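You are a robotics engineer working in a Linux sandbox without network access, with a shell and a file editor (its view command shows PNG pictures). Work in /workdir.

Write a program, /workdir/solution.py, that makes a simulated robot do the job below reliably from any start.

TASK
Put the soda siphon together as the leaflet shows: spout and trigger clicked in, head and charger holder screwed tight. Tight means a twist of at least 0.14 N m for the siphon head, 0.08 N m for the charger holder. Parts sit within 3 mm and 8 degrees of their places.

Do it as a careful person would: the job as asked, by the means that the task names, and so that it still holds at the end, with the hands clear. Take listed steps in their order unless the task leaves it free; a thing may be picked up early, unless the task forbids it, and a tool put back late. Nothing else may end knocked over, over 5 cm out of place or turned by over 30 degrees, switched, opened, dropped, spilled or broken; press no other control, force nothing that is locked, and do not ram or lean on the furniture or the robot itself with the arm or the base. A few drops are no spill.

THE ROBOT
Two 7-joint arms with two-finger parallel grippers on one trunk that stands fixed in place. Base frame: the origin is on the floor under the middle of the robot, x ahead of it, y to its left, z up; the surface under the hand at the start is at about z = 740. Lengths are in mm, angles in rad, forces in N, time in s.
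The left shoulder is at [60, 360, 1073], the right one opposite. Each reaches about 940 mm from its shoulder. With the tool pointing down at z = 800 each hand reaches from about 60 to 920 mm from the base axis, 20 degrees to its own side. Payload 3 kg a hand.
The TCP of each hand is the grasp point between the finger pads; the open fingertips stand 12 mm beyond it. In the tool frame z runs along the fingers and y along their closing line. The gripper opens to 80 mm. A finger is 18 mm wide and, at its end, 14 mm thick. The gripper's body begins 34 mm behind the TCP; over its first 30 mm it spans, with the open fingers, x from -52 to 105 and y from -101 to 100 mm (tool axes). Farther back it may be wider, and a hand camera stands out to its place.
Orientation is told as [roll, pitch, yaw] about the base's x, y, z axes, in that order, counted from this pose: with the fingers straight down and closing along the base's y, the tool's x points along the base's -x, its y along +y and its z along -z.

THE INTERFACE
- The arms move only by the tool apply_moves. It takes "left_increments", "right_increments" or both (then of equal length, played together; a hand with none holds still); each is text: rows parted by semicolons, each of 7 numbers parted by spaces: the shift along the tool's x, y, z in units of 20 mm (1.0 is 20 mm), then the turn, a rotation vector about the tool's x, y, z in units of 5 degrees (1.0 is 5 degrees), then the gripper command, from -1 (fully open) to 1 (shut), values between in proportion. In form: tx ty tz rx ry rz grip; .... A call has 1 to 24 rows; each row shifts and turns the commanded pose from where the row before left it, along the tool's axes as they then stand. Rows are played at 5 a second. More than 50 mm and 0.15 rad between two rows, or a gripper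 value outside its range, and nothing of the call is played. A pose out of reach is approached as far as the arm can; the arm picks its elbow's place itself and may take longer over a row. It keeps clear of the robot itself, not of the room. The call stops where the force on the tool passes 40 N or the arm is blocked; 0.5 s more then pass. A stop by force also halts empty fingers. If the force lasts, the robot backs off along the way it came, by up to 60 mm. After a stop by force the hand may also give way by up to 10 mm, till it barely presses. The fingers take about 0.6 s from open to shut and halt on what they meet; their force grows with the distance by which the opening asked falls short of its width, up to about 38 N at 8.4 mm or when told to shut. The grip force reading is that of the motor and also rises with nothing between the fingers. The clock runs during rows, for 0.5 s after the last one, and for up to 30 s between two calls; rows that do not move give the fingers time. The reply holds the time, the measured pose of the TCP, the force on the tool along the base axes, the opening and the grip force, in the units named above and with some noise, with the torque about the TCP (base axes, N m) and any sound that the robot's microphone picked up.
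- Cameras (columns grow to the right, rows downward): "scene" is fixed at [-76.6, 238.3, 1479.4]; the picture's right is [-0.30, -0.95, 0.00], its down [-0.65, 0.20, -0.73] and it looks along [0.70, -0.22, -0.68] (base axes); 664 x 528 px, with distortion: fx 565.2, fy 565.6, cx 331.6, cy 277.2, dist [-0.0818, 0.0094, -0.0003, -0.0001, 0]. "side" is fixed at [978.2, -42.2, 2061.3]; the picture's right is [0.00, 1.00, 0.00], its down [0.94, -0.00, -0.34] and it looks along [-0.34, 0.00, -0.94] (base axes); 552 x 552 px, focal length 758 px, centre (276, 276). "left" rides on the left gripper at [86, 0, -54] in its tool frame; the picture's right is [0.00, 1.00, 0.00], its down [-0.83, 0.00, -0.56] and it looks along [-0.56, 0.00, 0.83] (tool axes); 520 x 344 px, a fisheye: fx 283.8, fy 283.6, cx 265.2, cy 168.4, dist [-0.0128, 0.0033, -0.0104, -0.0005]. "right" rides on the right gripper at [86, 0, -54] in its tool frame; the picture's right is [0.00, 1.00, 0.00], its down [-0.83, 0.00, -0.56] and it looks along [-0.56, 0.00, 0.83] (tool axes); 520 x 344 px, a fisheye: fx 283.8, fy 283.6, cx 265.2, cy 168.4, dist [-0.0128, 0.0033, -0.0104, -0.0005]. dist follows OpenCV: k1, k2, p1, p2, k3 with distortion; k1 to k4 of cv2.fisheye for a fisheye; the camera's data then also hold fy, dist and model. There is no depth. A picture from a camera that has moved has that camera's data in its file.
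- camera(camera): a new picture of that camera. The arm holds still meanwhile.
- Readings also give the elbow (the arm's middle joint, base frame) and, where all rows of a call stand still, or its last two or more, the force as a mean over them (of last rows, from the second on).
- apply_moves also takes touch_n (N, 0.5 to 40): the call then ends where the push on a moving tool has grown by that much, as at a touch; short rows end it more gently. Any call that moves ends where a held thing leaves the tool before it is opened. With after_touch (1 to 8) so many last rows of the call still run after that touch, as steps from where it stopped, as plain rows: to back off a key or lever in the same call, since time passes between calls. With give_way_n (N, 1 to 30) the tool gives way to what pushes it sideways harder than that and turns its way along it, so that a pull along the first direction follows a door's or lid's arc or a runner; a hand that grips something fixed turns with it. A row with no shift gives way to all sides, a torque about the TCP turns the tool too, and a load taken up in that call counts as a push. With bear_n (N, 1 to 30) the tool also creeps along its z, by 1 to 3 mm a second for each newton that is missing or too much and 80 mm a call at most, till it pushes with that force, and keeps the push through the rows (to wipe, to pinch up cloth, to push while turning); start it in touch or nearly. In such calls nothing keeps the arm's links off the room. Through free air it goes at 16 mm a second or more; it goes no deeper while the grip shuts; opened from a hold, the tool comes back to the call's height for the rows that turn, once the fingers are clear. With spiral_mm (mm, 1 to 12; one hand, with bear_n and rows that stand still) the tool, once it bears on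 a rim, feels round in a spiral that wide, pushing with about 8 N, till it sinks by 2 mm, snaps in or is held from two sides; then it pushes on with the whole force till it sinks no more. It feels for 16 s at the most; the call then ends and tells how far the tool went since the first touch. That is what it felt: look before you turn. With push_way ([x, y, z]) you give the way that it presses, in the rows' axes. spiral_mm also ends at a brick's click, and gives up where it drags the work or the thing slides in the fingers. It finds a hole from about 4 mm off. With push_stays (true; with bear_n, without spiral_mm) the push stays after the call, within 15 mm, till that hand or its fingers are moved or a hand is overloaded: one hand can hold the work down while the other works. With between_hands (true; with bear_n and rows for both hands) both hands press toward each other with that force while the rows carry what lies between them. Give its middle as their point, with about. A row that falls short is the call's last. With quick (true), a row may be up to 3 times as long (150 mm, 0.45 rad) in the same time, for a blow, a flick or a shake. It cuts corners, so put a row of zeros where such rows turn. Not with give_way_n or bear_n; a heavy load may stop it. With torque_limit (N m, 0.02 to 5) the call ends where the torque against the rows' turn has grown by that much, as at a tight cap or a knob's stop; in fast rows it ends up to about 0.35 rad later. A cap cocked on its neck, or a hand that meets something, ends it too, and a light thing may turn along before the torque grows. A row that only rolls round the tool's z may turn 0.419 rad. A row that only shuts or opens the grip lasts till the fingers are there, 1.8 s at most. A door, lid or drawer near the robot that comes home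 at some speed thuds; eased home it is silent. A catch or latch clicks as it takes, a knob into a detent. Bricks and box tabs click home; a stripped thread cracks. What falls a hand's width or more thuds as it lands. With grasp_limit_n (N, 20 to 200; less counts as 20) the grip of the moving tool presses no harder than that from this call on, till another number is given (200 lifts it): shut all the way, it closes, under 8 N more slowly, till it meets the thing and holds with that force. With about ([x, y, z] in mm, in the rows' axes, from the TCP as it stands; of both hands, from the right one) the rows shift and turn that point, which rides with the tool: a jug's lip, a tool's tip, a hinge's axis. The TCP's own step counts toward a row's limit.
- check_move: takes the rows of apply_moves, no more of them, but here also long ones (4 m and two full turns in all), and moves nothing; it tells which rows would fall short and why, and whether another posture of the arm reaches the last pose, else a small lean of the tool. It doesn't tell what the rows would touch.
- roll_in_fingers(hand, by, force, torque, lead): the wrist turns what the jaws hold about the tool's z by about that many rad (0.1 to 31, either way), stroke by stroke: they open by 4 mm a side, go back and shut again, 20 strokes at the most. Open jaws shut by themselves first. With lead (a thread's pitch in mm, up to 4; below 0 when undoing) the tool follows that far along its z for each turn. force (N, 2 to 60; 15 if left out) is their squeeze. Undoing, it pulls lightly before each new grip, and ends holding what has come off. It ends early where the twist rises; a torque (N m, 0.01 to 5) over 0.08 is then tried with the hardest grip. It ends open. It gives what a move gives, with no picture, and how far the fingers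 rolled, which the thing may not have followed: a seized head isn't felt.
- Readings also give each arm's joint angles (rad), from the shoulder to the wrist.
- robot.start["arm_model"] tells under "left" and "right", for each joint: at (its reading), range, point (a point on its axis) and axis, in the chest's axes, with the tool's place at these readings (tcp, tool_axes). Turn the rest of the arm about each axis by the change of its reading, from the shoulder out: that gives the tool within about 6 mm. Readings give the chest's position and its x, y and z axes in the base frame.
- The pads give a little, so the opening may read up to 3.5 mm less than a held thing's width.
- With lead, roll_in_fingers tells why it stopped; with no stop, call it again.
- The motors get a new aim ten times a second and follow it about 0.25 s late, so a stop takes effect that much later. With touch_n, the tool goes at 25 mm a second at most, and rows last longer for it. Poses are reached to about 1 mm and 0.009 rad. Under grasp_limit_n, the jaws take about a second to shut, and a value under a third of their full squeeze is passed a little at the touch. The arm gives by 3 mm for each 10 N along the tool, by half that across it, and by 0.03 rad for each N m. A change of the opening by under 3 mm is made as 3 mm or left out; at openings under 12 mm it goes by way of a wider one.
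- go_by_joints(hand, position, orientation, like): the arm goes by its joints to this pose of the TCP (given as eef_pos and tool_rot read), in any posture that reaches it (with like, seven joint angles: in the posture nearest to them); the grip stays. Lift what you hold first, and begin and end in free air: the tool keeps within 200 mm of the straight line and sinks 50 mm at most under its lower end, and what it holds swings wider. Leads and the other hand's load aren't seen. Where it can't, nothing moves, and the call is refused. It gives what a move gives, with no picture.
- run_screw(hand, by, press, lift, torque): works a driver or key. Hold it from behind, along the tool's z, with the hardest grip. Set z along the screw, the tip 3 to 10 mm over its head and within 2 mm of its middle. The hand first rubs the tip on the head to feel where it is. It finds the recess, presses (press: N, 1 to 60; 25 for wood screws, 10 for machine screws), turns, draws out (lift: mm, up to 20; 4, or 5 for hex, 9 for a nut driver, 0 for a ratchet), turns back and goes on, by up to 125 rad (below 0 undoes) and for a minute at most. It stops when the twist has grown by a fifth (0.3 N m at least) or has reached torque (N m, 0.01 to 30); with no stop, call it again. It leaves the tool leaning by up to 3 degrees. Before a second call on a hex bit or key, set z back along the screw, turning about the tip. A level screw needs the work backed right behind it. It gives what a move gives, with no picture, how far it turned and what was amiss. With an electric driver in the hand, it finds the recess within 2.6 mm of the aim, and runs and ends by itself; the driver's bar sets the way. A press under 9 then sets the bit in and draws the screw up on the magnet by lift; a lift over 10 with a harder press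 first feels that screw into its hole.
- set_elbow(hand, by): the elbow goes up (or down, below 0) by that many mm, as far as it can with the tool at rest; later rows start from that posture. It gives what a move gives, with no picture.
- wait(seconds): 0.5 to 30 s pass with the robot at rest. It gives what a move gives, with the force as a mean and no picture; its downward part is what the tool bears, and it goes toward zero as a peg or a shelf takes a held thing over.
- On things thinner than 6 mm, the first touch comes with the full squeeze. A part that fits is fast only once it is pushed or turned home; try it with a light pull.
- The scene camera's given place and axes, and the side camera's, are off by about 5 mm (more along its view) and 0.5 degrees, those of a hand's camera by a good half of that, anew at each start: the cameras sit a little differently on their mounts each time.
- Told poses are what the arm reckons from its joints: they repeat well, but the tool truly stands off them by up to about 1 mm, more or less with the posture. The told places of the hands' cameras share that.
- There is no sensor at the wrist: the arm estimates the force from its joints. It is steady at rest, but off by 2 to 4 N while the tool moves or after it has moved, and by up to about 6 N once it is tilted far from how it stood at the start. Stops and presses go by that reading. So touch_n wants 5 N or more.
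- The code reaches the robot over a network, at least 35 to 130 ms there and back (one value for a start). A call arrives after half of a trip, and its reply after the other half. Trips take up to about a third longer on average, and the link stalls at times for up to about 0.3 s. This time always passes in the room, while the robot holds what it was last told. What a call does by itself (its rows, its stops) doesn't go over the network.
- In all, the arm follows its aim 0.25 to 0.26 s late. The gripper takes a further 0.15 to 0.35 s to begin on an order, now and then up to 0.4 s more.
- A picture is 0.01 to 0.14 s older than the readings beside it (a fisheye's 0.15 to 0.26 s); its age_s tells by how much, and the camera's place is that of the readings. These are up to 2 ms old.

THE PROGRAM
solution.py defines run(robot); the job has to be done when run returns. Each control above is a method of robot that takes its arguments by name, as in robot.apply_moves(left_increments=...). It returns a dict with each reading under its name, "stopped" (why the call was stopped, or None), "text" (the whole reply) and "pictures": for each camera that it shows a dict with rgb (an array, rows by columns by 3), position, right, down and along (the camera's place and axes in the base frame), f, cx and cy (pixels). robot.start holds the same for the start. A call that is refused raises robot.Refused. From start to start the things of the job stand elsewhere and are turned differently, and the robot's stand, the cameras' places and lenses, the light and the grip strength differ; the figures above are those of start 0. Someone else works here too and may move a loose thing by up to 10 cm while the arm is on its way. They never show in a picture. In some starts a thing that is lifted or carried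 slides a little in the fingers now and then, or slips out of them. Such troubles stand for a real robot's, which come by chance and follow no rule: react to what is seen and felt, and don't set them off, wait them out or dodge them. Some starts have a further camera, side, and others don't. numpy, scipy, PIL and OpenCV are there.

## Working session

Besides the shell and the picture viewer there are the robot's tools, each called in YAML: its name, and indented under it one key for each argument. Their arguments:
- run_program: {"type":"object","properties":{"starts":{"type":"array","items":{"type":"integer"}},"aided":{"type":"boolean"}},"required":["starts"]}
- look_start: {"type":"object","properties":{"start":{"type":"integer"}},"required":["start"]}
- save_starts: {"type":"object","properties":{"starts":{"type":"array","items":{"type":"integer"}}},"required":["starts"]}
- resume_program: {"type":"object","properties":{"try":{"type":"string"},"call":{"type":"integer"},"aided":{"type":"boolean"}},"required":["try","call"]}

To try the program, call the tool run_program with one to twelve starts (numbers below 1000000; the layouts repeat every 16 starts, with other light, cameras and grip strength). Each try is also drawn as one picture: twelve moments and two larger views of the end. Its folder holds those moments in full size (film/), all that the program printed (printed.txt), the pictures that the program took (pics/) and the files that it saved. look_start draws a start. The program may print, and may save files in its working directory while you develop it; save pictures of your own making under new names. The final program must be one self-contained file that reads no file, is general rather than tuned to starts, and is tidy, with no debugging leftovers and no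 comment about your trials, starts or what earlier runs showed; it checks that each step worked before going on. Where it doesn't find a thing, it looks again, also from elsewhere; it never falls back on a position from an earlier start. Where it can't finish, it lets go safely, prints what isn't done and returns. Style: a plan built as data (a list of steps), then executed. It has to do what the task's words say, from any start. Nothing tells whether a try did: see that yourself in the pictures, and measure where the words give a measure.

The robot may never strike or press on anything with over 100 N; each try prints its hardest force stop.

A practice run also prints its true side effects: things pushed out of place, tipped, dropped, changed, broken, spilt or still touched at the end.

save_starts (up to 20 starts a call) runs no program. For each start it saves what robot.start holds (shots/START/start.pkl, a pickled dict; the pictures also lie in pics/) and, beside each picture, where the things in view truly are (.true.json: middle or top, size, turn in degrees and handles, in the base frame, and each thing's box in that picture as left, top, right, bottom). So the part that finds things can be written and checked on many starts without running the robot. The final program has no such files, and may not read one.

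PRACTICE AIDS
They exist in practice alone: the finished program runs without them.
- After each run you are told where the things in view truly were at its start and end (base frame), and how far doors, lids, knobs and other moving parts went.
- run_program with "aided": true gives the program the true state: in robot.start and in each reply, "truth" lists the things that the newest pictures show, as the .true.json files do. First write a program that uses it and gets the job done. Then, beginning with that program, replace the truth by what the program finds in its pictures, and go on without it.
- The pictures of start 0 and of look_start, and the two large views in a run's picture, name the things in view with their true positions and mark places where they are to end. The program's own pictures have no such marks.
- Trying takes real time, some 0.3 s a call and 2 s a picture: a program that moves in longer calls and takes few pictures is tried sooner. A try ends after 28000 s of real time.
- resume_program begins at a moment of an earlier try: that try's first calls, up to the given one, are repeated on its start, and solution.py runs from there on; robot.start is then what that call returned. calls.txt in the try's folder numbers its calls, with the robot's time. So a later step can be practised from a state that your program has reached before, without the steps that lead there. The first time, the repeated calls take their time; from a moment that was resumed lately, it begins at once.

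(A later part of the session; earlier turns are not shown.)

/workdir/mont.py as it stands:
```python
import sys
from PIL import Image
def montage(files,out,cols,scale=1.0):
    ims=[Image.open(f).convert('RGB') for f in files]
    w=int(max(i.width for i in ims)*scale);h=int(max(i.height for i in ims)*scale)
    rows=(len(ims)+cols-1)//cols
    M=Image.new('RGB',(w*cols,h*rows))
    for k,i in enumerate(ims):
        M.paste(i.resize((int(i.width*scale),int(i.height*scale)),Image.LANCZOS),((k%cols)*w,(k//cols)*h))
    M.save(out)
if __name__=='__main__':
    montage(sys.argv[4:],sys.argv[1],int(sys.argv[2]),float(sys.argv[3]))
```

View /workdir/v/sides.png

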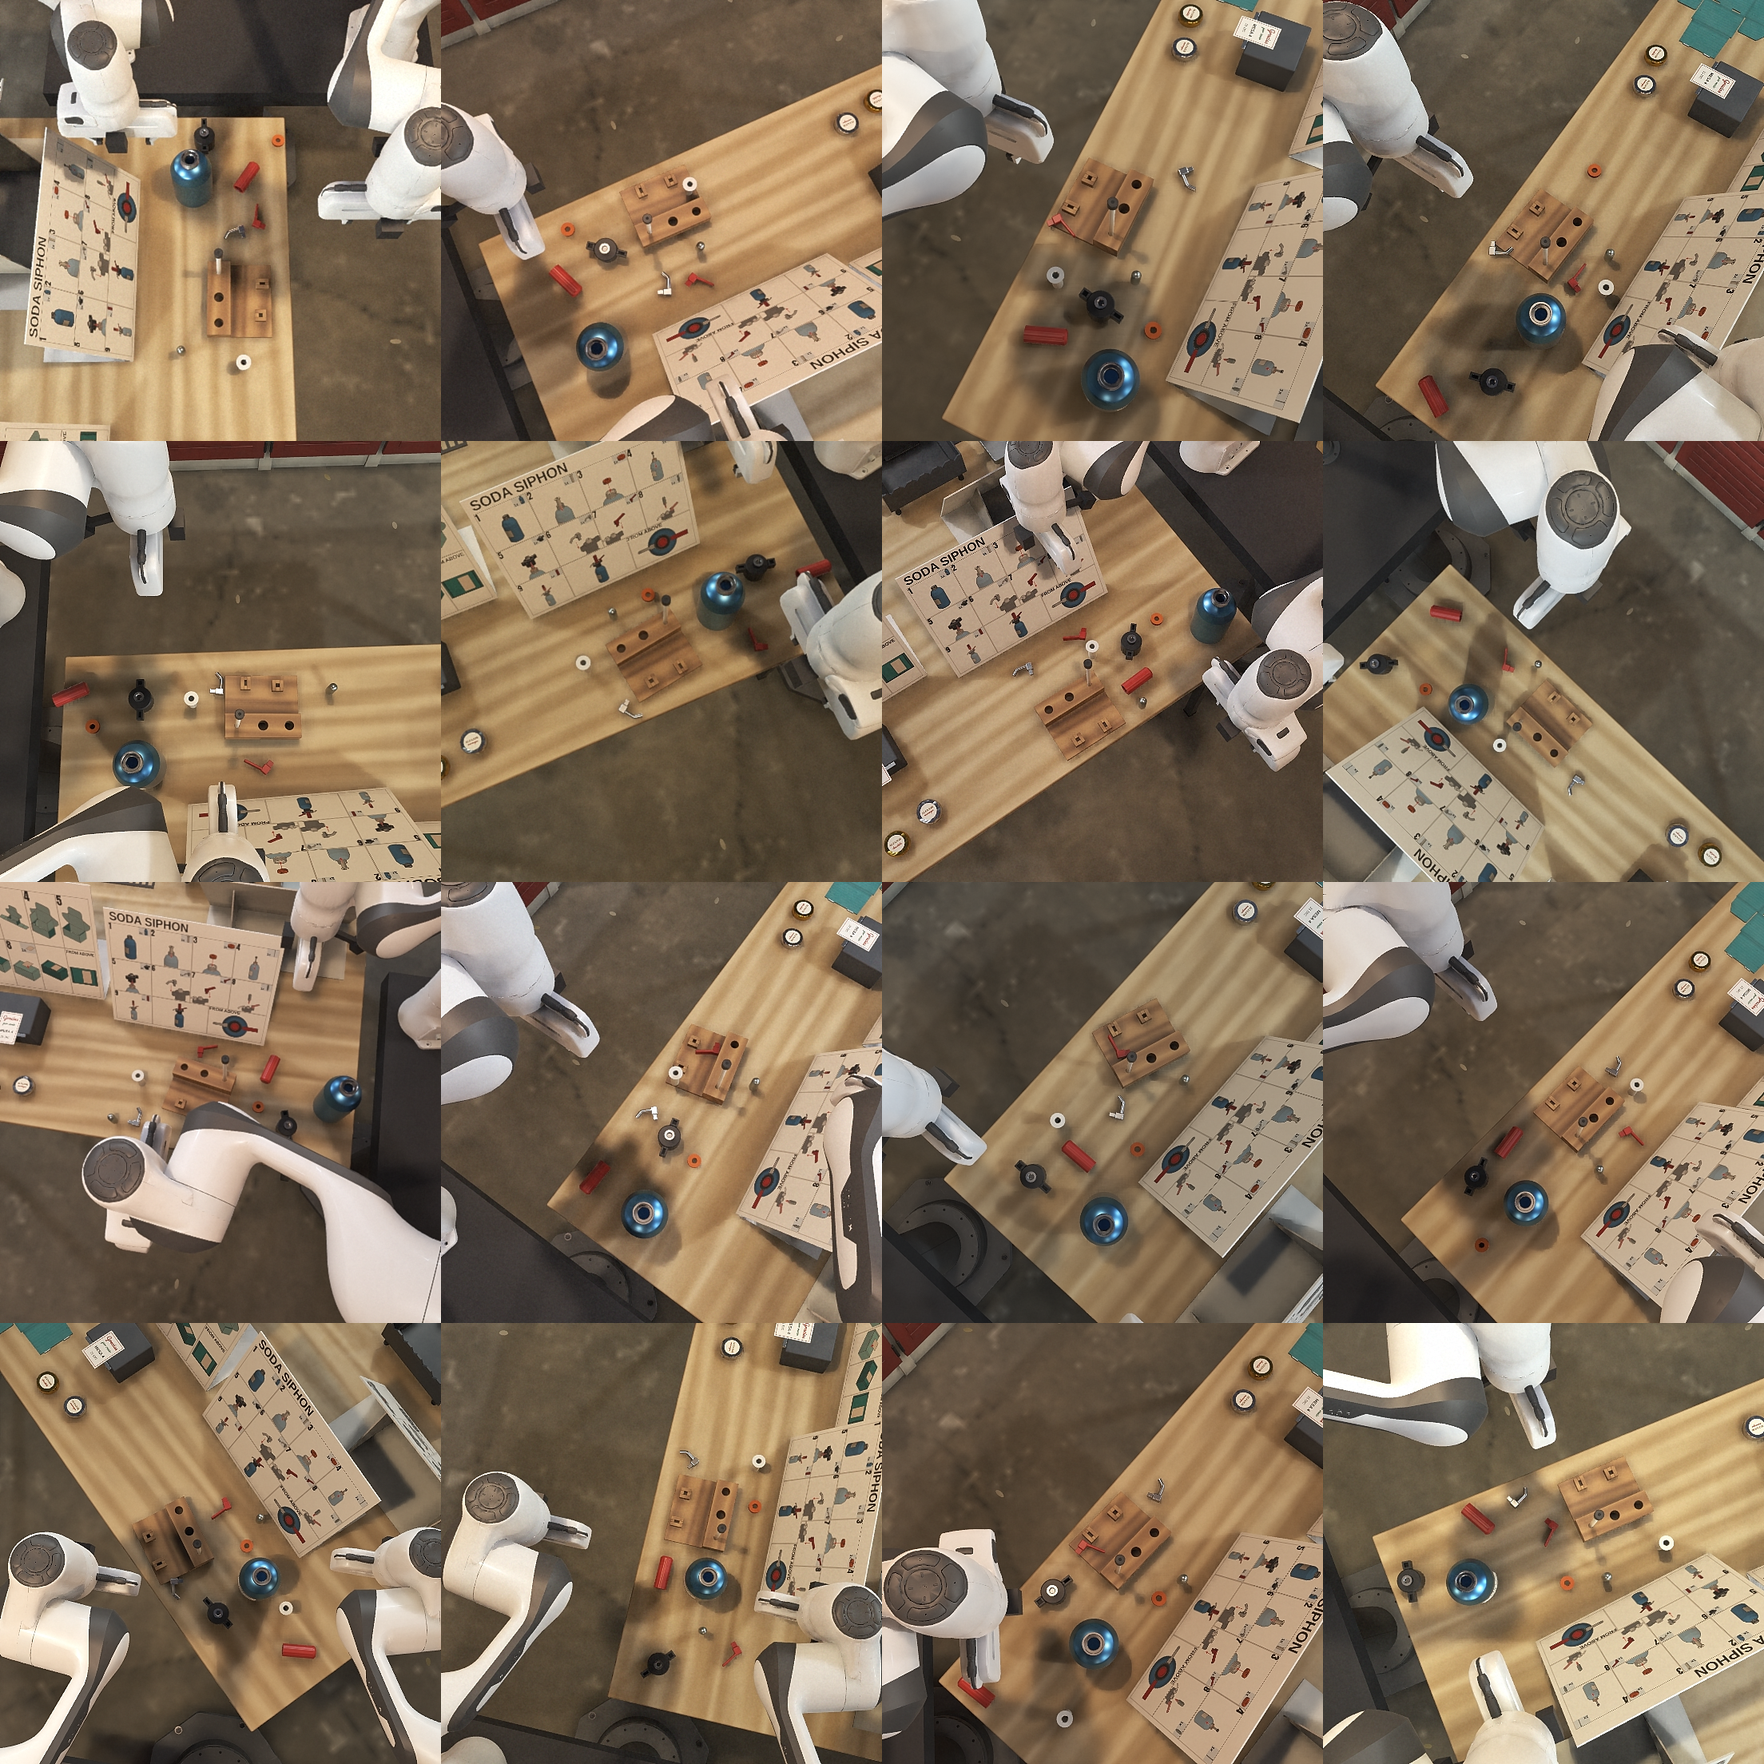

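```bash
cd /workdir; cat > lib0.py <<'EOF'
import numpy as np, cv2, pickle
from scipy.spatial.transform import Rotation as Rot
R0=np.diag([-1.,1.,-1.])
def rot_of(rpy): return Rot.from_euler('xyz',rpy).as_matrix()@R0
def rpy_of(R): return Rot.from_matrix(R@R0).as_euler('xyz')
def unit(v):
    v=np.asarray(v,float); return v/np.linalg.norm(v)
def frame_zy(z,y):
    z=unit(z); y=np.asarray(y,float); y=unit(y-z*(y@z)); return np.column_stack([np.cross(y,z),y,z])
def frame_zx(z,x):
    z=unit(z); x=np.asarray(x,float); x=unit(x-z*(x@z)); return np.column_stack([x,np.cross(z,x),z])
def down(yaw): return rot_of([0,0,yaw])
CAMP=np.array([86.,0,-54]); CAMR=np.column_stack([[0,1,0],unit([-0.827,0,-0.562]),unit([-0.562,0,0.827])])
def cam_pose(cpos,target,downv):
    al=unit(np.asarray(target,float)-cpos); d=np.asarray(downv,float); d=unit(d-al*(d@al)); r=np.cross(d,al)
    R=np.column_stack([r,d,al])@CAMR.T
    return np.asarray(cpos)-R@CAMP,R
class Bot:
    def __init__(s,robot):
        s.r=robot; s.last=robot.start; s.grip={'left':-1.,'right':-1.}; s.n=0
    def pose(s,h): return np.array(s.last[h+'_eef_pos']),rot_of(s.last[h+'_tool_rot'])
    def rows(s,h,p,R,step=45,ang=0.14,grip=None):
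        p0,Ra=s.pose(h); p=np.asarray(p,float)
        rv=Rot.from_matrix(Ra.T@R).as_rotvec()
        n=int(max(1,np.ceil(np.linalg.norm(p-p0)/step),np.ceil(np.linalg.norm(rv)/ang)))
        g=s.grip[h] if grip is None else grip
        out=[]
        for i in range(n):
            Ri=Ra@Rot.from_rotvec(rv*i/n).as_matrix()
            out.append(list(Ri.T@(p-p0)/n/20)+list(np.degrees(rv/n)/5)+[g])
        return out
    def play(s,h,rows,**k):
        for i in range(0,len(rows),24):
            t='; '.join(' '.join('%.4f'%v for v in r) for r in rows[i:i+24])
            s.last=s.r.apply_moves(**{h+'_increments':t},**k)
            if s.last['stopped']: print('STOPPED',s.last['stopped']); break
        return s.last
    def go(s,h,p,R,step=45,ang=0.14,**k): return s.play(h,s.rows(h,p,R,step,ang),**k)
    def gj(s,h,p,R,**k):
        s.last=s.r.go_by_joints(hand=h,position=[float(v) for v in p],orientation=[float(v) for v in rpy_of(R)],**k); return s.last
    def setgrip(s,h,g,n=1,**k):
        s.grip[h]=g; return s.play(h,[[0]*6+[g]]*n,**k)
    def pic(s,c,name=None):
        r=s.r.camera(camera=c); p=r['pictures'][c]
        if name:
            cv2.imwrite(name+'.png',p['rgb'][:,:,::-1]); pickle.dump((p,r.get('truth'),{k:v for k,v in r.items() if k not in('pictures','truth')}),open(name+'.pkl','wb'))
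        return p
EOF
cat > t1.py <<'EOF'
def run(robot):
    b=Bot(robot)
    h='left'
    b.go('right',[300,-400,1250],down(0))
    print(b.last['text']); print(b.last.keys(), b.last['pictures'].keys())
    # leaflet plane approx
    k=0
    for z,y in ((930,-330),(820,-270)):
      for x in (740,612,484):
        tgt=np.array([x,y,z]); n=unit([0,0.8,0.6])
        p,R=cam_pose(tgt+n*190,tgt,[0,-0.,1])
        print(p,rpy_of(R))
        try:
            b.gj(h,p,R)
            print(b.last['text'])
            b.pic(h,'leaf%d'%k)
        except robot.Refused as e: print('ref',e)
        k+=1
EOF
cat lib0.py t1.py > solution.py; python3 -c "
from lib0 import *
tgt=np.array([612,-270,820]); n=unit([0,0.8,0.6])
for d in ([0,0,1],[0,0,-1]):
    p,R=cam_pose(tgt+n*190,tgt,d); print(p,R[:,2],R[:,0])
"
```

```text
[ 612.         -216.86762211  910.82256921] [ 0.         -0.32443683 -0.94590737] [ 0.          0.94590737 -0.32443683]
[ 612.         -167.93326775  845.57676339] [ 0.         -0.99891338 -0.04660529] [ 0.         -0.04660529  0.99891338]
```

```bash
cd /workdir; sed -i 's/n=unit(\[0,0.8,0.6\])/n=unit([0,0.62,0.78])/' t1.py; cat lib0.py t1.py > solution.py
```

```text
(no output)
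```

run_program:
  starts: [0]
  aided: true

```text
start 0: the program ran to its end; ended at 8 s after 10 calls; force stops 0; side effects: none; picture: runs/002_start0/film.png
truly, at the start (base frame, mm): siphon bottle middle [427.0, -111.0, 830.0], turned -120.0 degrees; white filler sleeve middle [829.0, 1.0, 771.0], turned -67.0 degrees; orange seal middle [298.0, 92.0, 744.0], turned 74.0 degrees; dip tube middle [635.0, -50.0, 839.0], turned -180.0 degrees; soda charger middle [804.0, -128.0, 772.0], turned -177.0 degrees; siphon head middle [300.0, -86.0, 768.0], turned 92.0 degrees; steel spout middle [537.0, -16.0, 746.0], turned -73.0 degrees; red trigger middle [495.0, 44.0, 747.0], turned 82.0 degrees; charger holder middle [397.0, 15.0, 755.0], turned 147.0 degrees; leaflet middle [612.0, -330.0, 873.0], turned -179.0 degrees; leaflet middle [500.0, -541.0, 873.0], turned 0.0 degrees; drying block middle [690.0, -5.0, 760.0], turned -180.0 degrees
truly, at the end (base frame, mm): siphon bottle middle [427.0, -111.0, 830.0], turned -120.0 degrees; white filler sleeve middle [829.0, 1.0, 771.0], turned -67.0 degrees; orange seal middle [298.0, 92.0, 744.0], turned 74.0 degrees; dip tube middle [635.0, -50.0, 839.0], turned -180.0 degrees; soda charger middle [804.0, -128.0, 772.0], turned -177.0 degrees; siphon head middle [300.0, -86.0, 768.0], turned 92.0 degrees; steel spout middle [537.0, -16.0, 746.0], turned -73.0 degrees; red trigger middle [495.0, 44.0, 747.0], turned 82.0 degrees; charger holder middle [397.0, 15.0, 755.0], turned 147.0 degrees; leaflet middle [612.0, -330.0, 873.0], turned -179.0 degrees; leaflet middle [500.0, -541.0, 873.0], turned 0.0 degrees; drying block middle [690.0, -5.0, 760.0], turned -180.0 degrees
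re; nothing moved
[ 484.         -301.56512468 1031.30768245] [ 0.         -0.07472723 -1.57079633]
clock: 4.4
left_eef_pos: [483.5, -301.6, 1031.1]
left_tool_rot: [0.0, -0.075, -1.569]
left_ft_force: [0.2, 0.1, -0.2]
left_moment: [0.02, -0.07, 0.05]
left_opening: 79.9
left_finger_force: 0.0
left_joint angles: [0.915, 0.857, 0.148, 0.897, -0.075, 1.33, -0.545]
left_elbow: [229.0, 120.8, 1217.8]
right_eef_pos: [299.3, -400.3, 1249.3]
right_tool_rot: [-0.002, -0.002, 0.0]
right_ft_force: [-0.1, -1.8, -0.2]
right_moment: [0.29, 0.04, -0.07]
right_opening: 79.9
right_finger_force: 0.1
right_joint angles: [0.075, -0.981, -0.126, 2.395, -0.106, 1.723, -0.01]
right_elbow: [-155.9, -387.1, 1317.0]
chest position: [-0.1, 0.1, 1072.9]
chest axes: [[1.0, -0.0001, 0.0], [0.0001, 1.0, -0.0001], [0.0, 0.0001, 1.0]]
[ 740.         -241.56512468  921.30768245] [ 0.         -0.07472723 -1.57079633]
ref it found no way there; nothing moved
[ 612.         -241.56512468  921.30768245] [ 0.         -0.07472723 -1.57079633]
clock: 5.9
left_eef_pos: [611.7, -241.3, 920.9]
left_tool_rot: [-0.002, -0.074, -1.573]
left_ft_force: [-1.5, 0.0, 1.4]
left_moment: [-0.01, -0.08, 0.03]
left_opening: 79.9
left_finger_force: 0.0
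left_joint angles: [0.777, 1.218, 0.129, 0.522, -0.07, 1.353, -0.74]
left_elbow: [284.0, 124.9, 1105.0]
right_eef_pos: [299.7, -400.3, 1249.2]
right_tool_rot: [-0.002, -0.002, 0.0]
right_ft_force: [0.1, -1.2, 0.0]
right_moment: [0.19, 0.02, -0.05]
right_opening: 79.9
right_finger_force: 0.0
right_joint angles: [0.075, -0.981, -0.126, 2.395, -0.106, 1.721, -0.01]
right_elbow: [-155.9, -387.1, 1317.0]
chest position: [0.0, 0.1, 1072.9]
chest axes: [[1.0, 0.0001, 0.0], [-0.0001, 1.0, 0.0], [0.0, 0.0, 1.0]]
[ 484.         -241.56512468  921.30768245] [ 0.         -0.07472723 -1.57079633]
clock: 8.2
left_eef_pos: [483.5, -241.7, 921.3]
left_tool_rot: [0.0, -0.074, -1.573]
left_ft_force: [1.2, -0.8, 0.7]
left_moment: [0.09, 0.19, -0.03]
left_opening: 79.9
left_finger_force: 0.0
left_joint angles: [0.916, 0.705, 0.042, 1.435, 0.019, 0.941, -0.635]
left_elbow: [220.1, 146.0, 1260.1]
right_eef_pos: [299.3, -400.4, 1249.2]
right_tool_rot: [0.0, -0.002, 0.0]
right_ft_force: [-0.6, -1.3, 0.2]
right_moment: [0.13, -0.04, -0.01]
right_opening: 79.9
right_finger_force: 0.1
right_joint angles: [0.075, -0.981, -0.126, 2.395, -0.106, 1.723, -0.01]
right_elbow: [-155.9, -387.1, 1317.0]
chest position: [-0.1, 0.1, 1072.9]
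chest axes: [[1.0, 0.0, 0.0], [0.0, 1.0, 0.0], [0.0, 0.0, 1.0]]
```

```bash
cd /workdir; ls -R runs/002_start0 | head -60; cat runs/002_start0/calls.txt; cat > t1.py <<'EOF'
def run(robot):
    b=Bot(robot)
    h='right'
    k=0
    for z,y in ((940,-335),(875,-300),(810,-265)):
      for x in (770,665,560,455):
        tgt=np.array([x,y,z]); n=unit([0,0.62,0.78])
        p,R=cam_pose(tgt+n*150,tgt,[0,-0.,1])
        try:
            b.gj(h,p,R)
            b.pic(h,'leaf%02d'%k)
        except robot.Refused as e: print('ref',e)
        k+=1
EOF
cat lib0.py t1.py > solution.py
```

```text
runs/002_start0:
calls.txt
film
film.png
leaf2.pkl
leaf2.png
leaf4.pkl
leaf4.png
leaf5.pkl
leaf5.png
pics
printed.txt
solution.py

runs/002_start0/film:
00_0s.png
01_0s.png
02_0s.png
03_6s.png
04_6s.png
05_6s.png
06_6s.png
07_6s.png
08_6s.png
09_8s.png
10_8s.png
11_8s.png

runs/002_start0/pics:
000_left.json
000_left.png
000_right.json
000_right.png
000_scene.json
000_scene.png
000_side.json
000_side.png
005_left.json
005_left.png
009_left.json
009_left.png
011_left.json
011_left.png
1 2.0 s apply_moves
2 4.4 s go_by_joints
3 4.4 s camera
4 5.9 s go_by_joints
5 5.9 s camera
6 8.2 s go_by_joints
7 8.2 s camera
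```

run_program:
  starts: [0]
  aided: true

```text
start 0: the program ran to its end; ended at 25 s after 24 calls; force stops 0; side effects: none; picture: runs/003_start0/film.png
truly, at the start (base frame, mm): siphon bottle middle [427.0, -111.0, 830.0], turned -120.0 degrees; white filler sleeve middle [829.0, 1.0, 771.0], turned -67.0 degrees; orange seal middle [298.0, 92.0, 744.0], turned 74.0 degrees; dip tube middle [635.0, -50.0, 839.0], turned -180.0 degrees; soda charger middle [804.0, -128.0, 772.0], turned -177.0 degrees; siphon head middle [300.0, -86.0, 768.0], turned 92.0 degrees; steel spout middle [537.0, -16.0, 746.0], turned -73.0 degrees; red trigger middle [495.0, 44.0, 747.0], turned 82.0 degrees; charger holder middle [397.0, 15.0, 755.0], turned 147.0 degrees; leaflet middle [612.0, -330.0, 873.0], turned -179.0 degrees; leaflet middle [500.0, -541.0, 873.0], turned 0.0 degrees; drying block middle [690.0, -5.0, 760.0], turned -180.0 degrees
truly, at the end (base frame, mm): siphon bottle middle [427.0, -111.0, 830.0], turned -120.0 degrees; white filler sleeve middle [829.0, 1.0, 771.0], turned -67.0 degrees; orange seal middle [298.0, 92.0, 744.0], turned 74.0 degrees; dip tube middle [635.0, -50.0, 839.0], turned -180.0 degrees; soda charger middle [804.0, -128.0, 772.0], turned -177.0 degrees; siphon head middle [300.0, -86.0, 768.0], turned 92.0 degrees; steel spout middle [537.0, -16.0, 746.0], turned -73.0 degrees; red trigger middle [495.0, 44.0, 747.0], turned 82.0 degrees; charger holder middle [397.0, 15.0, 755.0], turned 147.0 degrees; leaflet middle [612.0, -330.0, 873.0], turned -179.0 degrees; leaflet middle [500.0, -541.0, 873.0], turned 0.0 degrees; drying block middle [690.0, -5.0, 760.0], turned -180.0 degrees
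```

```bash
cd /workdir; ls runs/003_start0; cat > ray.py <<'EOF'
import numpy as np, cv2
def project(p,P):
    P=np.asarray(P,float); d=P-p['position']
    x,y,z=d@np.asarray(p['right']),d@np.asarray(p['down']),d@np.asarray(p['along'])
    m=p.get('model'); fy=p.get('fy',p['f'])
    if m=='fisheye':
        r=np.hypot(x,y)+1e-12; th=np.arctan2(r,z); k=p['dist']; t2=th*th
        td=th*(1+t2*(k[0]+t2*(k[1]+t2*(k[2]+t2*k[3])))); u,v=x/r*td,y/r*td
    else:
        u,v=x/z,y/z
        if m=='radial':
            k=p['dist']; r2=u*u+v*v; s=1+r2*(k[0]+r2*(k[1]+r2*k[4]))
            u,v=u*s+2*k[2]*u*v+k[3]*(r2+2*u*u),v*s+k[2]*(r2+2*v*v)+2*k[3]*u*v
    return np.stack([p['cx']+p['f']*u,p['cy']+fy*v],-1)
def rays(p,uv):
    uv=np.asarray(uv,float); a=(uv[...,0]-p['cx'])/p['f']; b=(uv[...,1]-p['cy'])/p.get('fy',p['f'])
    m=p.get('model')
    if m=='fisheye':
        td=np.hypot(a,b)+1e-12; th=td.copy(); k=p['dist']
        for _ in range(8):
            t2=th*th; th=td/(1+t2*(k[0]+t2*(k[1]+t2*(k[2]+t2*k[3]))))
        x,y,z=a/td*np.sin(th),b/td*np.sin(th),np.cos(th)
    else:
        x,y=a.copy(),b.copy()
        if m=='radial':
            k=p['dist']
            for _ in range(10):
                r2=x*x+y*y; s=1+r2*(k[0]+r2*(k[1]+r2*k[4])); x,y=a/s,b/s
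        z=np.ones_like(x)
    d=x[...,None]*np.asarray(p['right'])+y[...,None]*np.asarray(p['down'])+z[...,None]*np.asarray(p['along'])
    return d/np.linalg.norm(d,axis=-1,keepdims=True)
def plane_view(p,o,ex,ey,w,h,res,interp=cv2.INTER_CUBIC):
    u,v=np.meshgrid((np.arange(w)-w/2)*res,(np.arange(h)-h/2)*res)
    P=np.asarray(o,float)+u[...,None]*np.asarray(ex,float)+v[...,None]*np.asarray(ey,float)
    q=project(p,P).astype(np.float32)
    return cv2.remap(p['rgb'],q[...,0],q[...,1],interp)
EOF
python3 - <<'EOF'
import cv2,glob,numpy as np
fs=sorted(glob.glob('/workdir/runs/003_start0/leaf*.png'))
ims=[cv2.rotate(cv2.imread(f),cv2.ROTATE_180) for f in fs]
print(fs)
rows=[np.hstack(ims[i:i+4]) for i in range(0,12,4)]
cv2.imwrite('/workdir/v/leaf.png',np.vstack(rows))
EOF
```

```text
calls.txt
film
film.png
leaf00.pkl
leaf00.png
leaf01.pkl
leaf01.png
leaf02.pkl
leaf02.png
leaf03.pkl
leaf03.png
leaf04.pkl
leaf04.png
leaf05.pkl
leaf05.png
leaf06.pkl
leaf06.png
leaf07.pkl
leaf07.png
leaf08.pkl
leaf08.png
leaf09.pkl
leaf09.png
leaf10.pkl
leaf10.png
leaf11.pkl
leaf11.png
pics
printed.txt
solution.py
['/workdir/runs/003_start0/leaf00.png', '/workdir/runs/003_start0/leaf01.png', '/workdir/runs/003_start0/leaf02.png', '/workdir/runs/003_start0/leaf03.png', '/workdir/runs/003_start0/leaf04.png', '/workdir/runs/003_start0/leaf05.png', '/workdir/runs/003_start0/leaf06.png', '/workdir/runs/003_start0/leaf07.png', '/workdir/runs/003_start0/leaf08.png', '/workdir/runs/003_start0/leaf09.png', '/workdir/runs/003_start0/leaf10.png', '/workdir/runs/003_start0/leaf11.png']
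```

View /workdir/v/leaf.png

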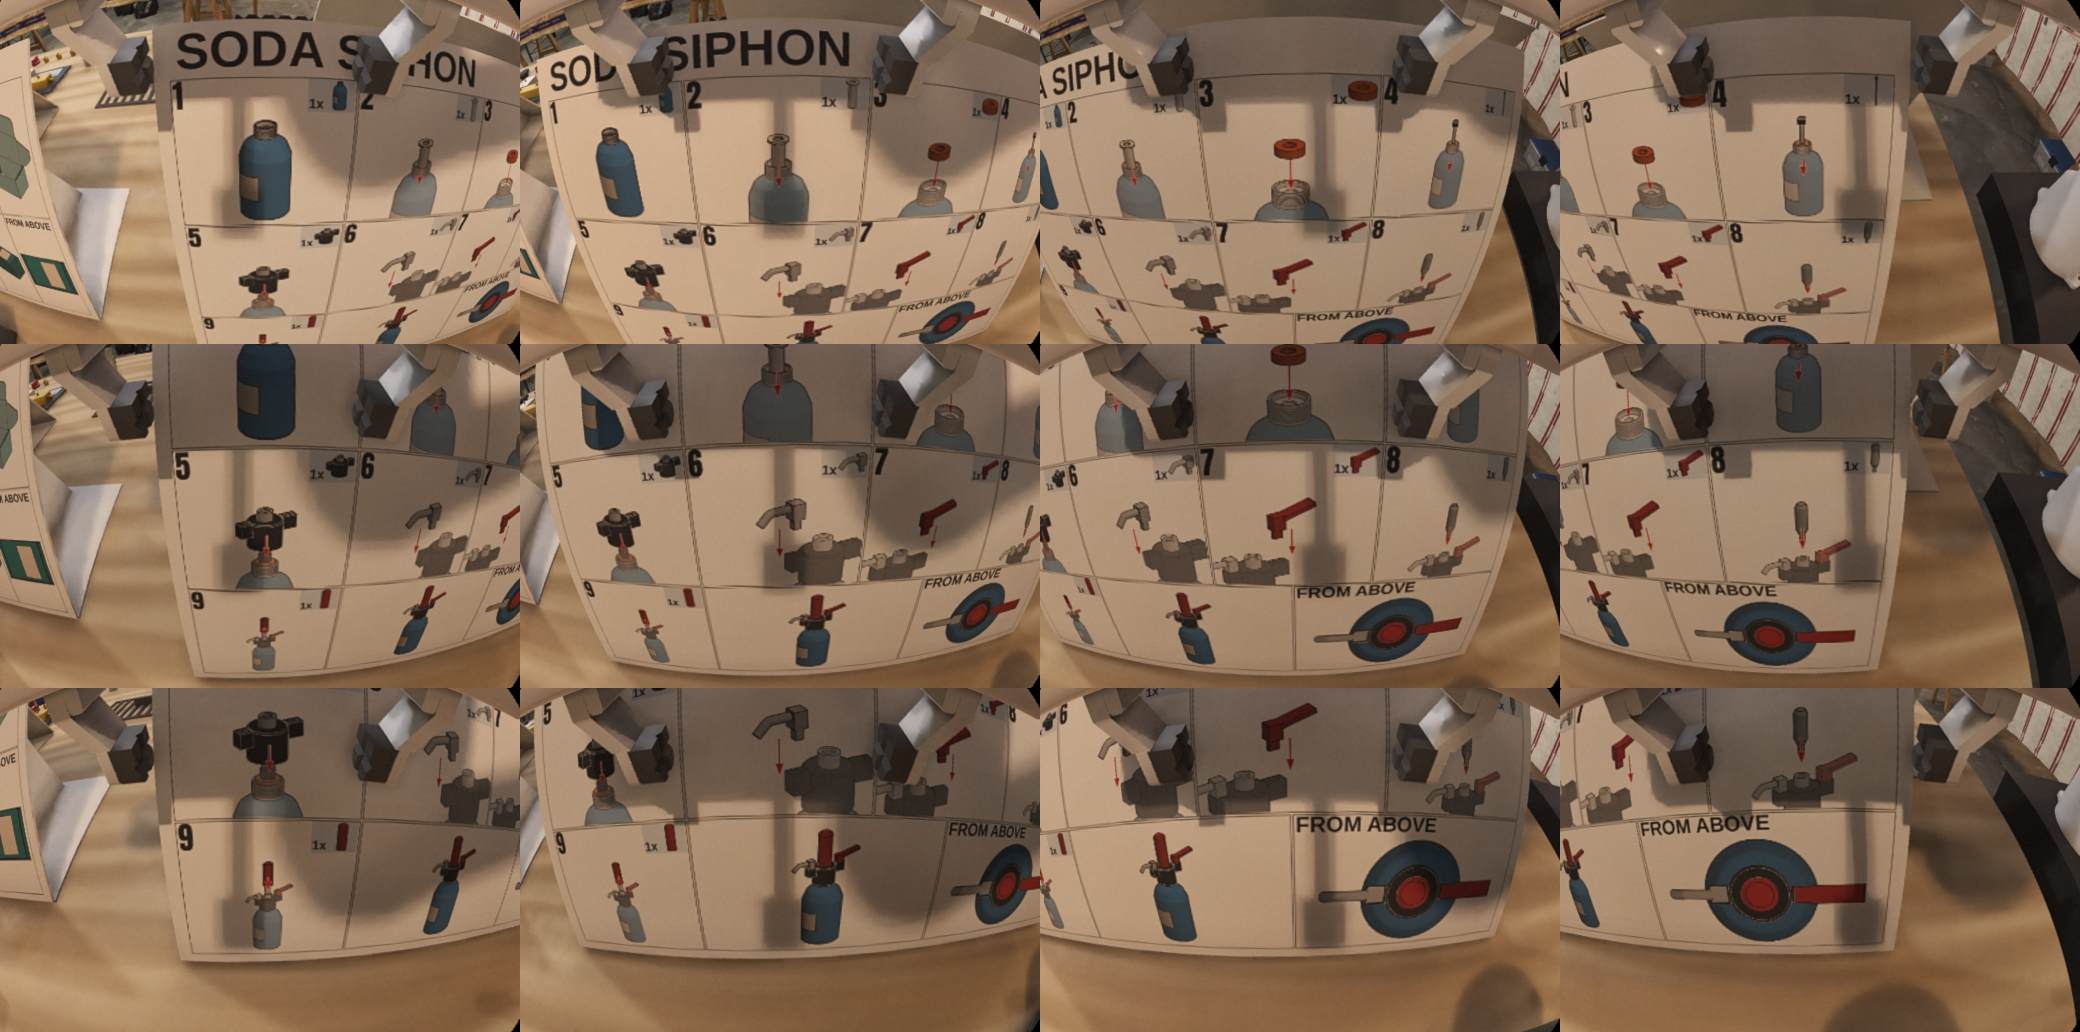

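```bash
cd /workdir
cat > t1.py <<'EOF'
def run(robot):
    b=Bot(robot)
    T={t['name']:t for t in robot.start['truth']}
    b.go('right',[300,-450,1250],down(0))
    h='left'
    def shoot(name,tgt,dist,views):
        for i,(el,az) in enumerate(views):
            el,az=np.radians(el),np.radians(az)
            hd=np.array([np.cos(az),np.sin(az),0])
            al=hd*np.cos(el)-np.array([0,0,np.sin(el)])
            dv=hd*np.sin(el)+np.array([0,0,np.cos(el)])
            p,R=cam_pose(np.array(tgt)-al*dist,tgt,dv)
            try:
                p0,Ra=b.pose(h)
                if p0[2]<1000: b.go(h,[p0[0],p0[1],1000],Ra)
                b.gj(h,[p[0],p[1],1000],R); b.go(h,p,R)
                b.pic(h,'%s%d'%(name,i))
            except robot.Refused as e: print('ref',name,i,e)
    c=lambda n:np.array(T[n]['centre'])
    shoot('head',c('siphon head')+[0,0,10],135,[(90,-90),(50,-90),(45,0),(45,-45)])
    shoot('bottle',c('siphon bottle')+[0,0,80],135,[(90,-90),(55,-90),(25,-90)])
    shoot('seal',c('orange seal'),125,[(90,-90),(45,-90)])
    shoot('holder',c('charger holder'),130,[(90,-90),(45,-33),(45,-123),(45,147)])
    shoot('trigger',c('red trigger'),125,[(90,-90),(50,-90),(50,0)])
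    shoot('tube',c('dip tube')+[0,0,80],135,[(90,-90),(25,-90)])
    shoot('sleeve',c('white filler sleeve')+[0,0,15],135,[(90,0),(40,-60)])
    shoot('block',c('drying block')+[20,20,0],220,[(90,-90),(55,-90)])
EOF
cat lib0.py t1.py > solution.py
```

```text
(no output)
```

run_program:
  starts: [0]
  aided: true

```text
start 0: the program ran to its end; ended at 102 s after 81 calls; force stops 1, the hardest at 61 N; side effects: none; picture: runs/004_start0/film.png
truly, at the start (base frame, mm): siphon bottle middle [427.0, -111.0, 830.0], turned -120.0 degrees; white filler sleeve middle [829.0, 1.0, 771.0], turned -67.0 degrees; orange seal middle [298.0, 92.0, 744.0], turned 74.0 degrees; dip tube middle [635.0, -50.0, 839.0], turned -180.0 degrees; soda charger middle [804.0, -128.0, 772.0], turned -177.0 degrees; siphon head middle [300.0, -86.0, 768.0], turned 92.0 degrees; steel spout middle [537.0, -16.0, 746.0], turned -73.0 degrees; red trigger middle [495.0, 44.0, 747.0], turned 82.0 degrees; charger holder middle [397.0, 15.0, 755.0], turned 147.0 degrees; leaflet middle [612.0, -330.0, 873.0], turned -179.0 degrees; leaflet middle [500.0, -541.0, 873.0], turned 0.0 degrees; drying block middle [690.0, -5.0, 760.0], turned -180.0 degrees
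truly, at the end (base frame, mm): siphon bottle middle [430.0, -124.0, 830.0], turned -120.0 degrees; white filler sleeve middle [829.0, 1.0, 771.0], turned -67.0 degrees; orange seal middle [298.0, 92.0, 744.0], turned 74.0 degrees; dip tube middle [635.0, -50.0, 839.0], turned -180.0 degrees; soda charger middle [804.0, -128.0, 772.0], turned -177.0 degrees; siphon head middle [300.0, -86.0, 768.0], turned 92.0 degrees; steel spout middle [537.0, -16.0, 746.0], turned -73.0 degrees; red trigger middle [495.0, 44.0, 747.0], turned 82.0 degrees; charger holder middle [397.0, 15.0, 755.0], turned 147.0 degrees; drying block middle [690.0, -5.0, 760.0], turned -180.0 degrees; leaflet middle [612.0, -330.0, 873.0], turned -179.0 degrees; silver alfajor middle [1100.0, 10.0, 749.0], turned 180.0 degrees
STOPPED stopped in row 5 (left hand): the force on the tool passed its limit at 61 N (the readings are from after the stop); the commanded pose is now the measured one
ref tube 0 it found no way there; nothing moved
ref sleeve 0 it found no way there; nothing moved
ref block 0 it found no way there; nothing moved
```

```bash
cd /workdir; cat > crop.py <<'EOF'
import cv2,sys,numpy as np
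def sheet(fs,out,cols,half=(110,110),scale=2,rot=True):
    ims=[]
    for f in fs:
        im=cv2.imread(f); cx,cy=im.shape[1]//2+5,im.shape[0]//2-4
        c=im[max(0,cy-half[1]):cy+half[1],max(0,cx-half[0]):cx+half[0]]
        if rot: c=cv2.rotate(c,cv2.ROTATE_180)
        c=cv2.resize(c,(int(2*half[0]*scale),int(2*half[1]*scale)),interpolation=cv2.INTER_CUBIC)
        cv2.putText(c,f.split('/')[-1][:-4],(4,16),0,0.55,(0,255,255),1)
        ims.append(c)
    while len(ims)%cols: ims.append(ims[0]*0)
    cv2.imwrite(out,np.vstack([np.hstack(ims[i:i+cols]) for i in range(0,len(ims),cols)]))
EOF
python3 - <<'EOF'
from crop import *
import glob
d='/workdir/runs/004_start0/'
fs=sorted(glob.glob(d+'*[0-9].png'))
print([f.split('/')[-1] for f in fs])
sheet([f for f in fs if 'block' not in f][:20],'/workdir/v/parts.png',5,(105,105),1.9)
EOF
```

```text
['block1.png', 'bottle0.png', 'bottle1.png', 'bottle2.png', 'head0.png', 'head1.png', 'head2.png', 'head3.png', 'holder0.png', 'holder1.png', 'holder2.png', 'holder3.png', 'seal0.png', 'seal1.png', 'sleeve1.png', 'trigger0.png', 'trigger1.png', 'trigger2.png', 'tube1.png']
```

View /workdir/v/parts.png

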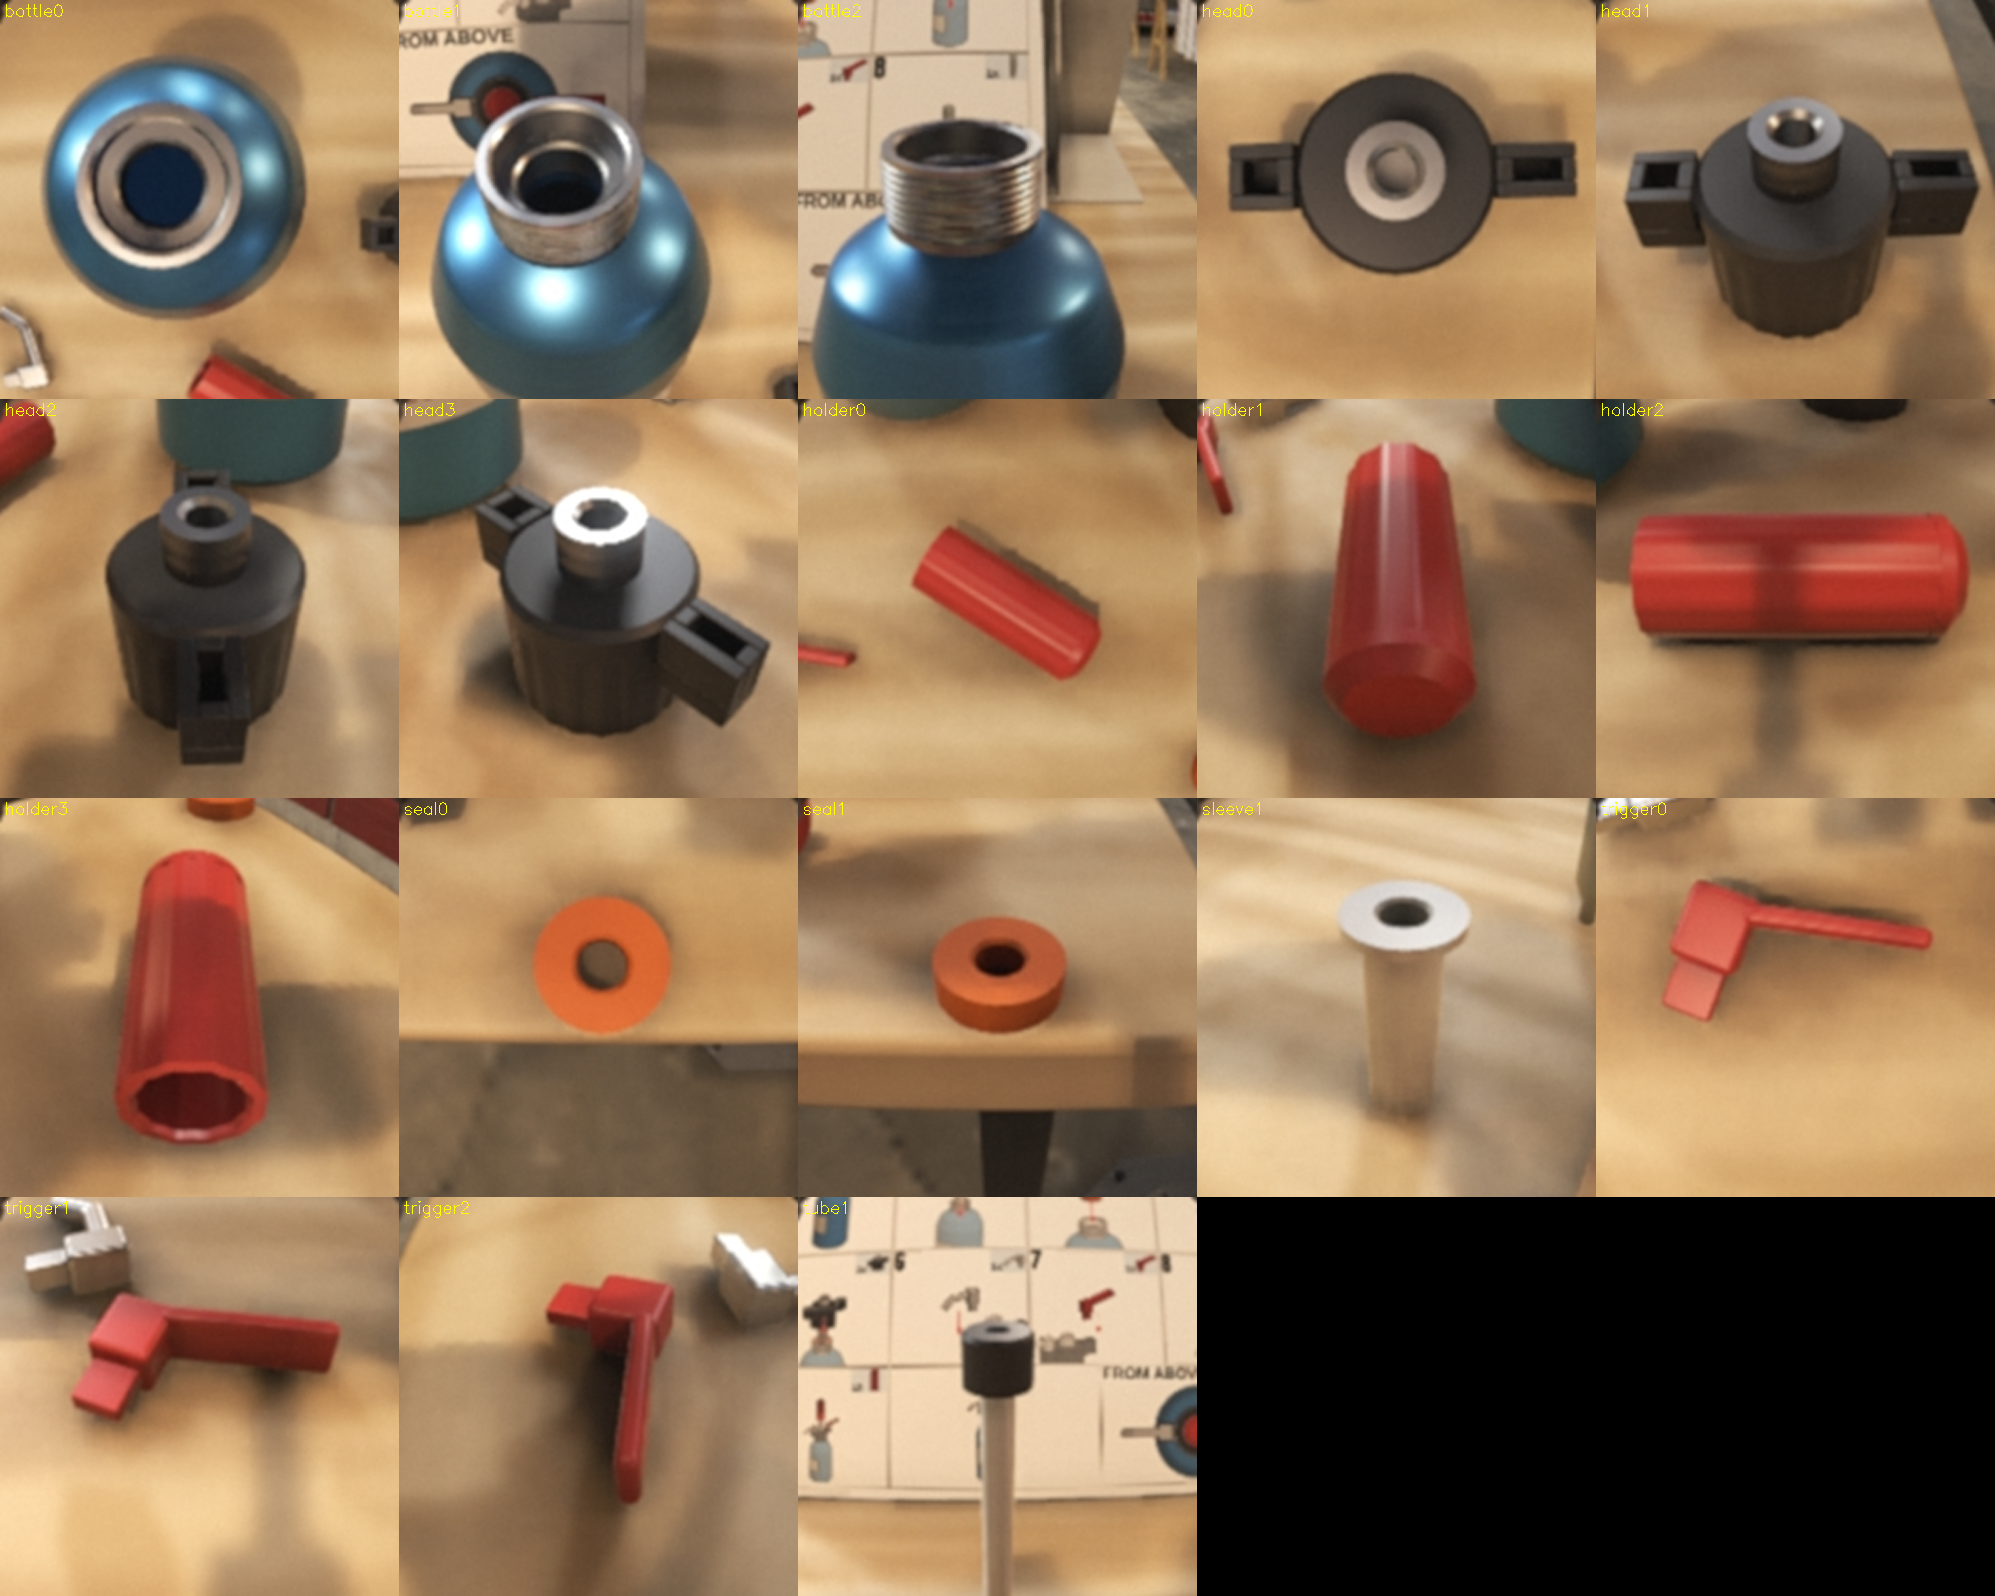

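```bash
cd /workdir; cat > t1.py <<'EOF'
def run(robot):
    b=Bot(robot)
    T={t['name']:t for t in robot.start['truth']}
    def shoot(h,name,tgt,dist,views):
        for i,(el,az) in enumerate(views):
            el,az=np.radians(el),np.radians(az)
            hd=np.array([np.cos(az),np.sin(az),0])
            al=hd*np.cos(el)-np.array([0,0,np.sin(el)])
            dv=hd*np.sin(el)+np.array([0,0,np.cos(el)])
            p,R=cam_pose(np.array(tgt)-al*dist,tgt,dv)
            try:
                p0,Ra=b.pose(h)
                if p0[2]<1000: b.go(h,[p0[0],p0[1],1000],Ra)
                b.gj(h,[p[0],p[1],1000],R); b.go(h,p,R)
                b.pic(h,'%s%d'%(name,i))
            except robot.Refused as e: print('ref',name,i,e)
        p0,Ra=b.pose(h)
        if p0[2]<1000: b.go(h,[p0[0],p0[1],1050],Ra)
    c=lambda n:np.array(T[n]['centre'])
    b.go('right',[300,-450,1250],down(0))
    shoot('left','spout',c('steel spout'),125,[(75,-30),(50,-30),(50,-90),(56,20)])
    b.go('left',[400,400,1200],down(0))
    shoot('right','charger',c('soda charger')+[0,0,10],125,[(60,0),(35,0),(56,30)])
    b.go('right',[450,-300,1150],down(0))
    shoot('left','block',c('drying block')+[10,20,0],200,[(70,-30),(56,-90)])
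    # the hand seen by the other one
    b.gj('left',[500,150,1100],down(0))
    for i,(cp,yaw) in enumerate((([500,-130,1150],0),([500,-130,1150],-np.pi/2),([500,-130,1150],np.pi/2))):
        b.gj('left',[500,150,1100],down(yaw))
        p,R=cam_pose(np.array(cp,float),[500,150,1170],[0,0,1])
        b.gj('right',p,R); b.pic('right','hand%d'%i)
        if i==1:
            b.setgrip('left',1); b.pic('right','hand1s'); print(b.last['text']); b.setgrip('left',-1)
EOF
cat lib0.py t1.py > solution.py
```

```text
(no output)
```

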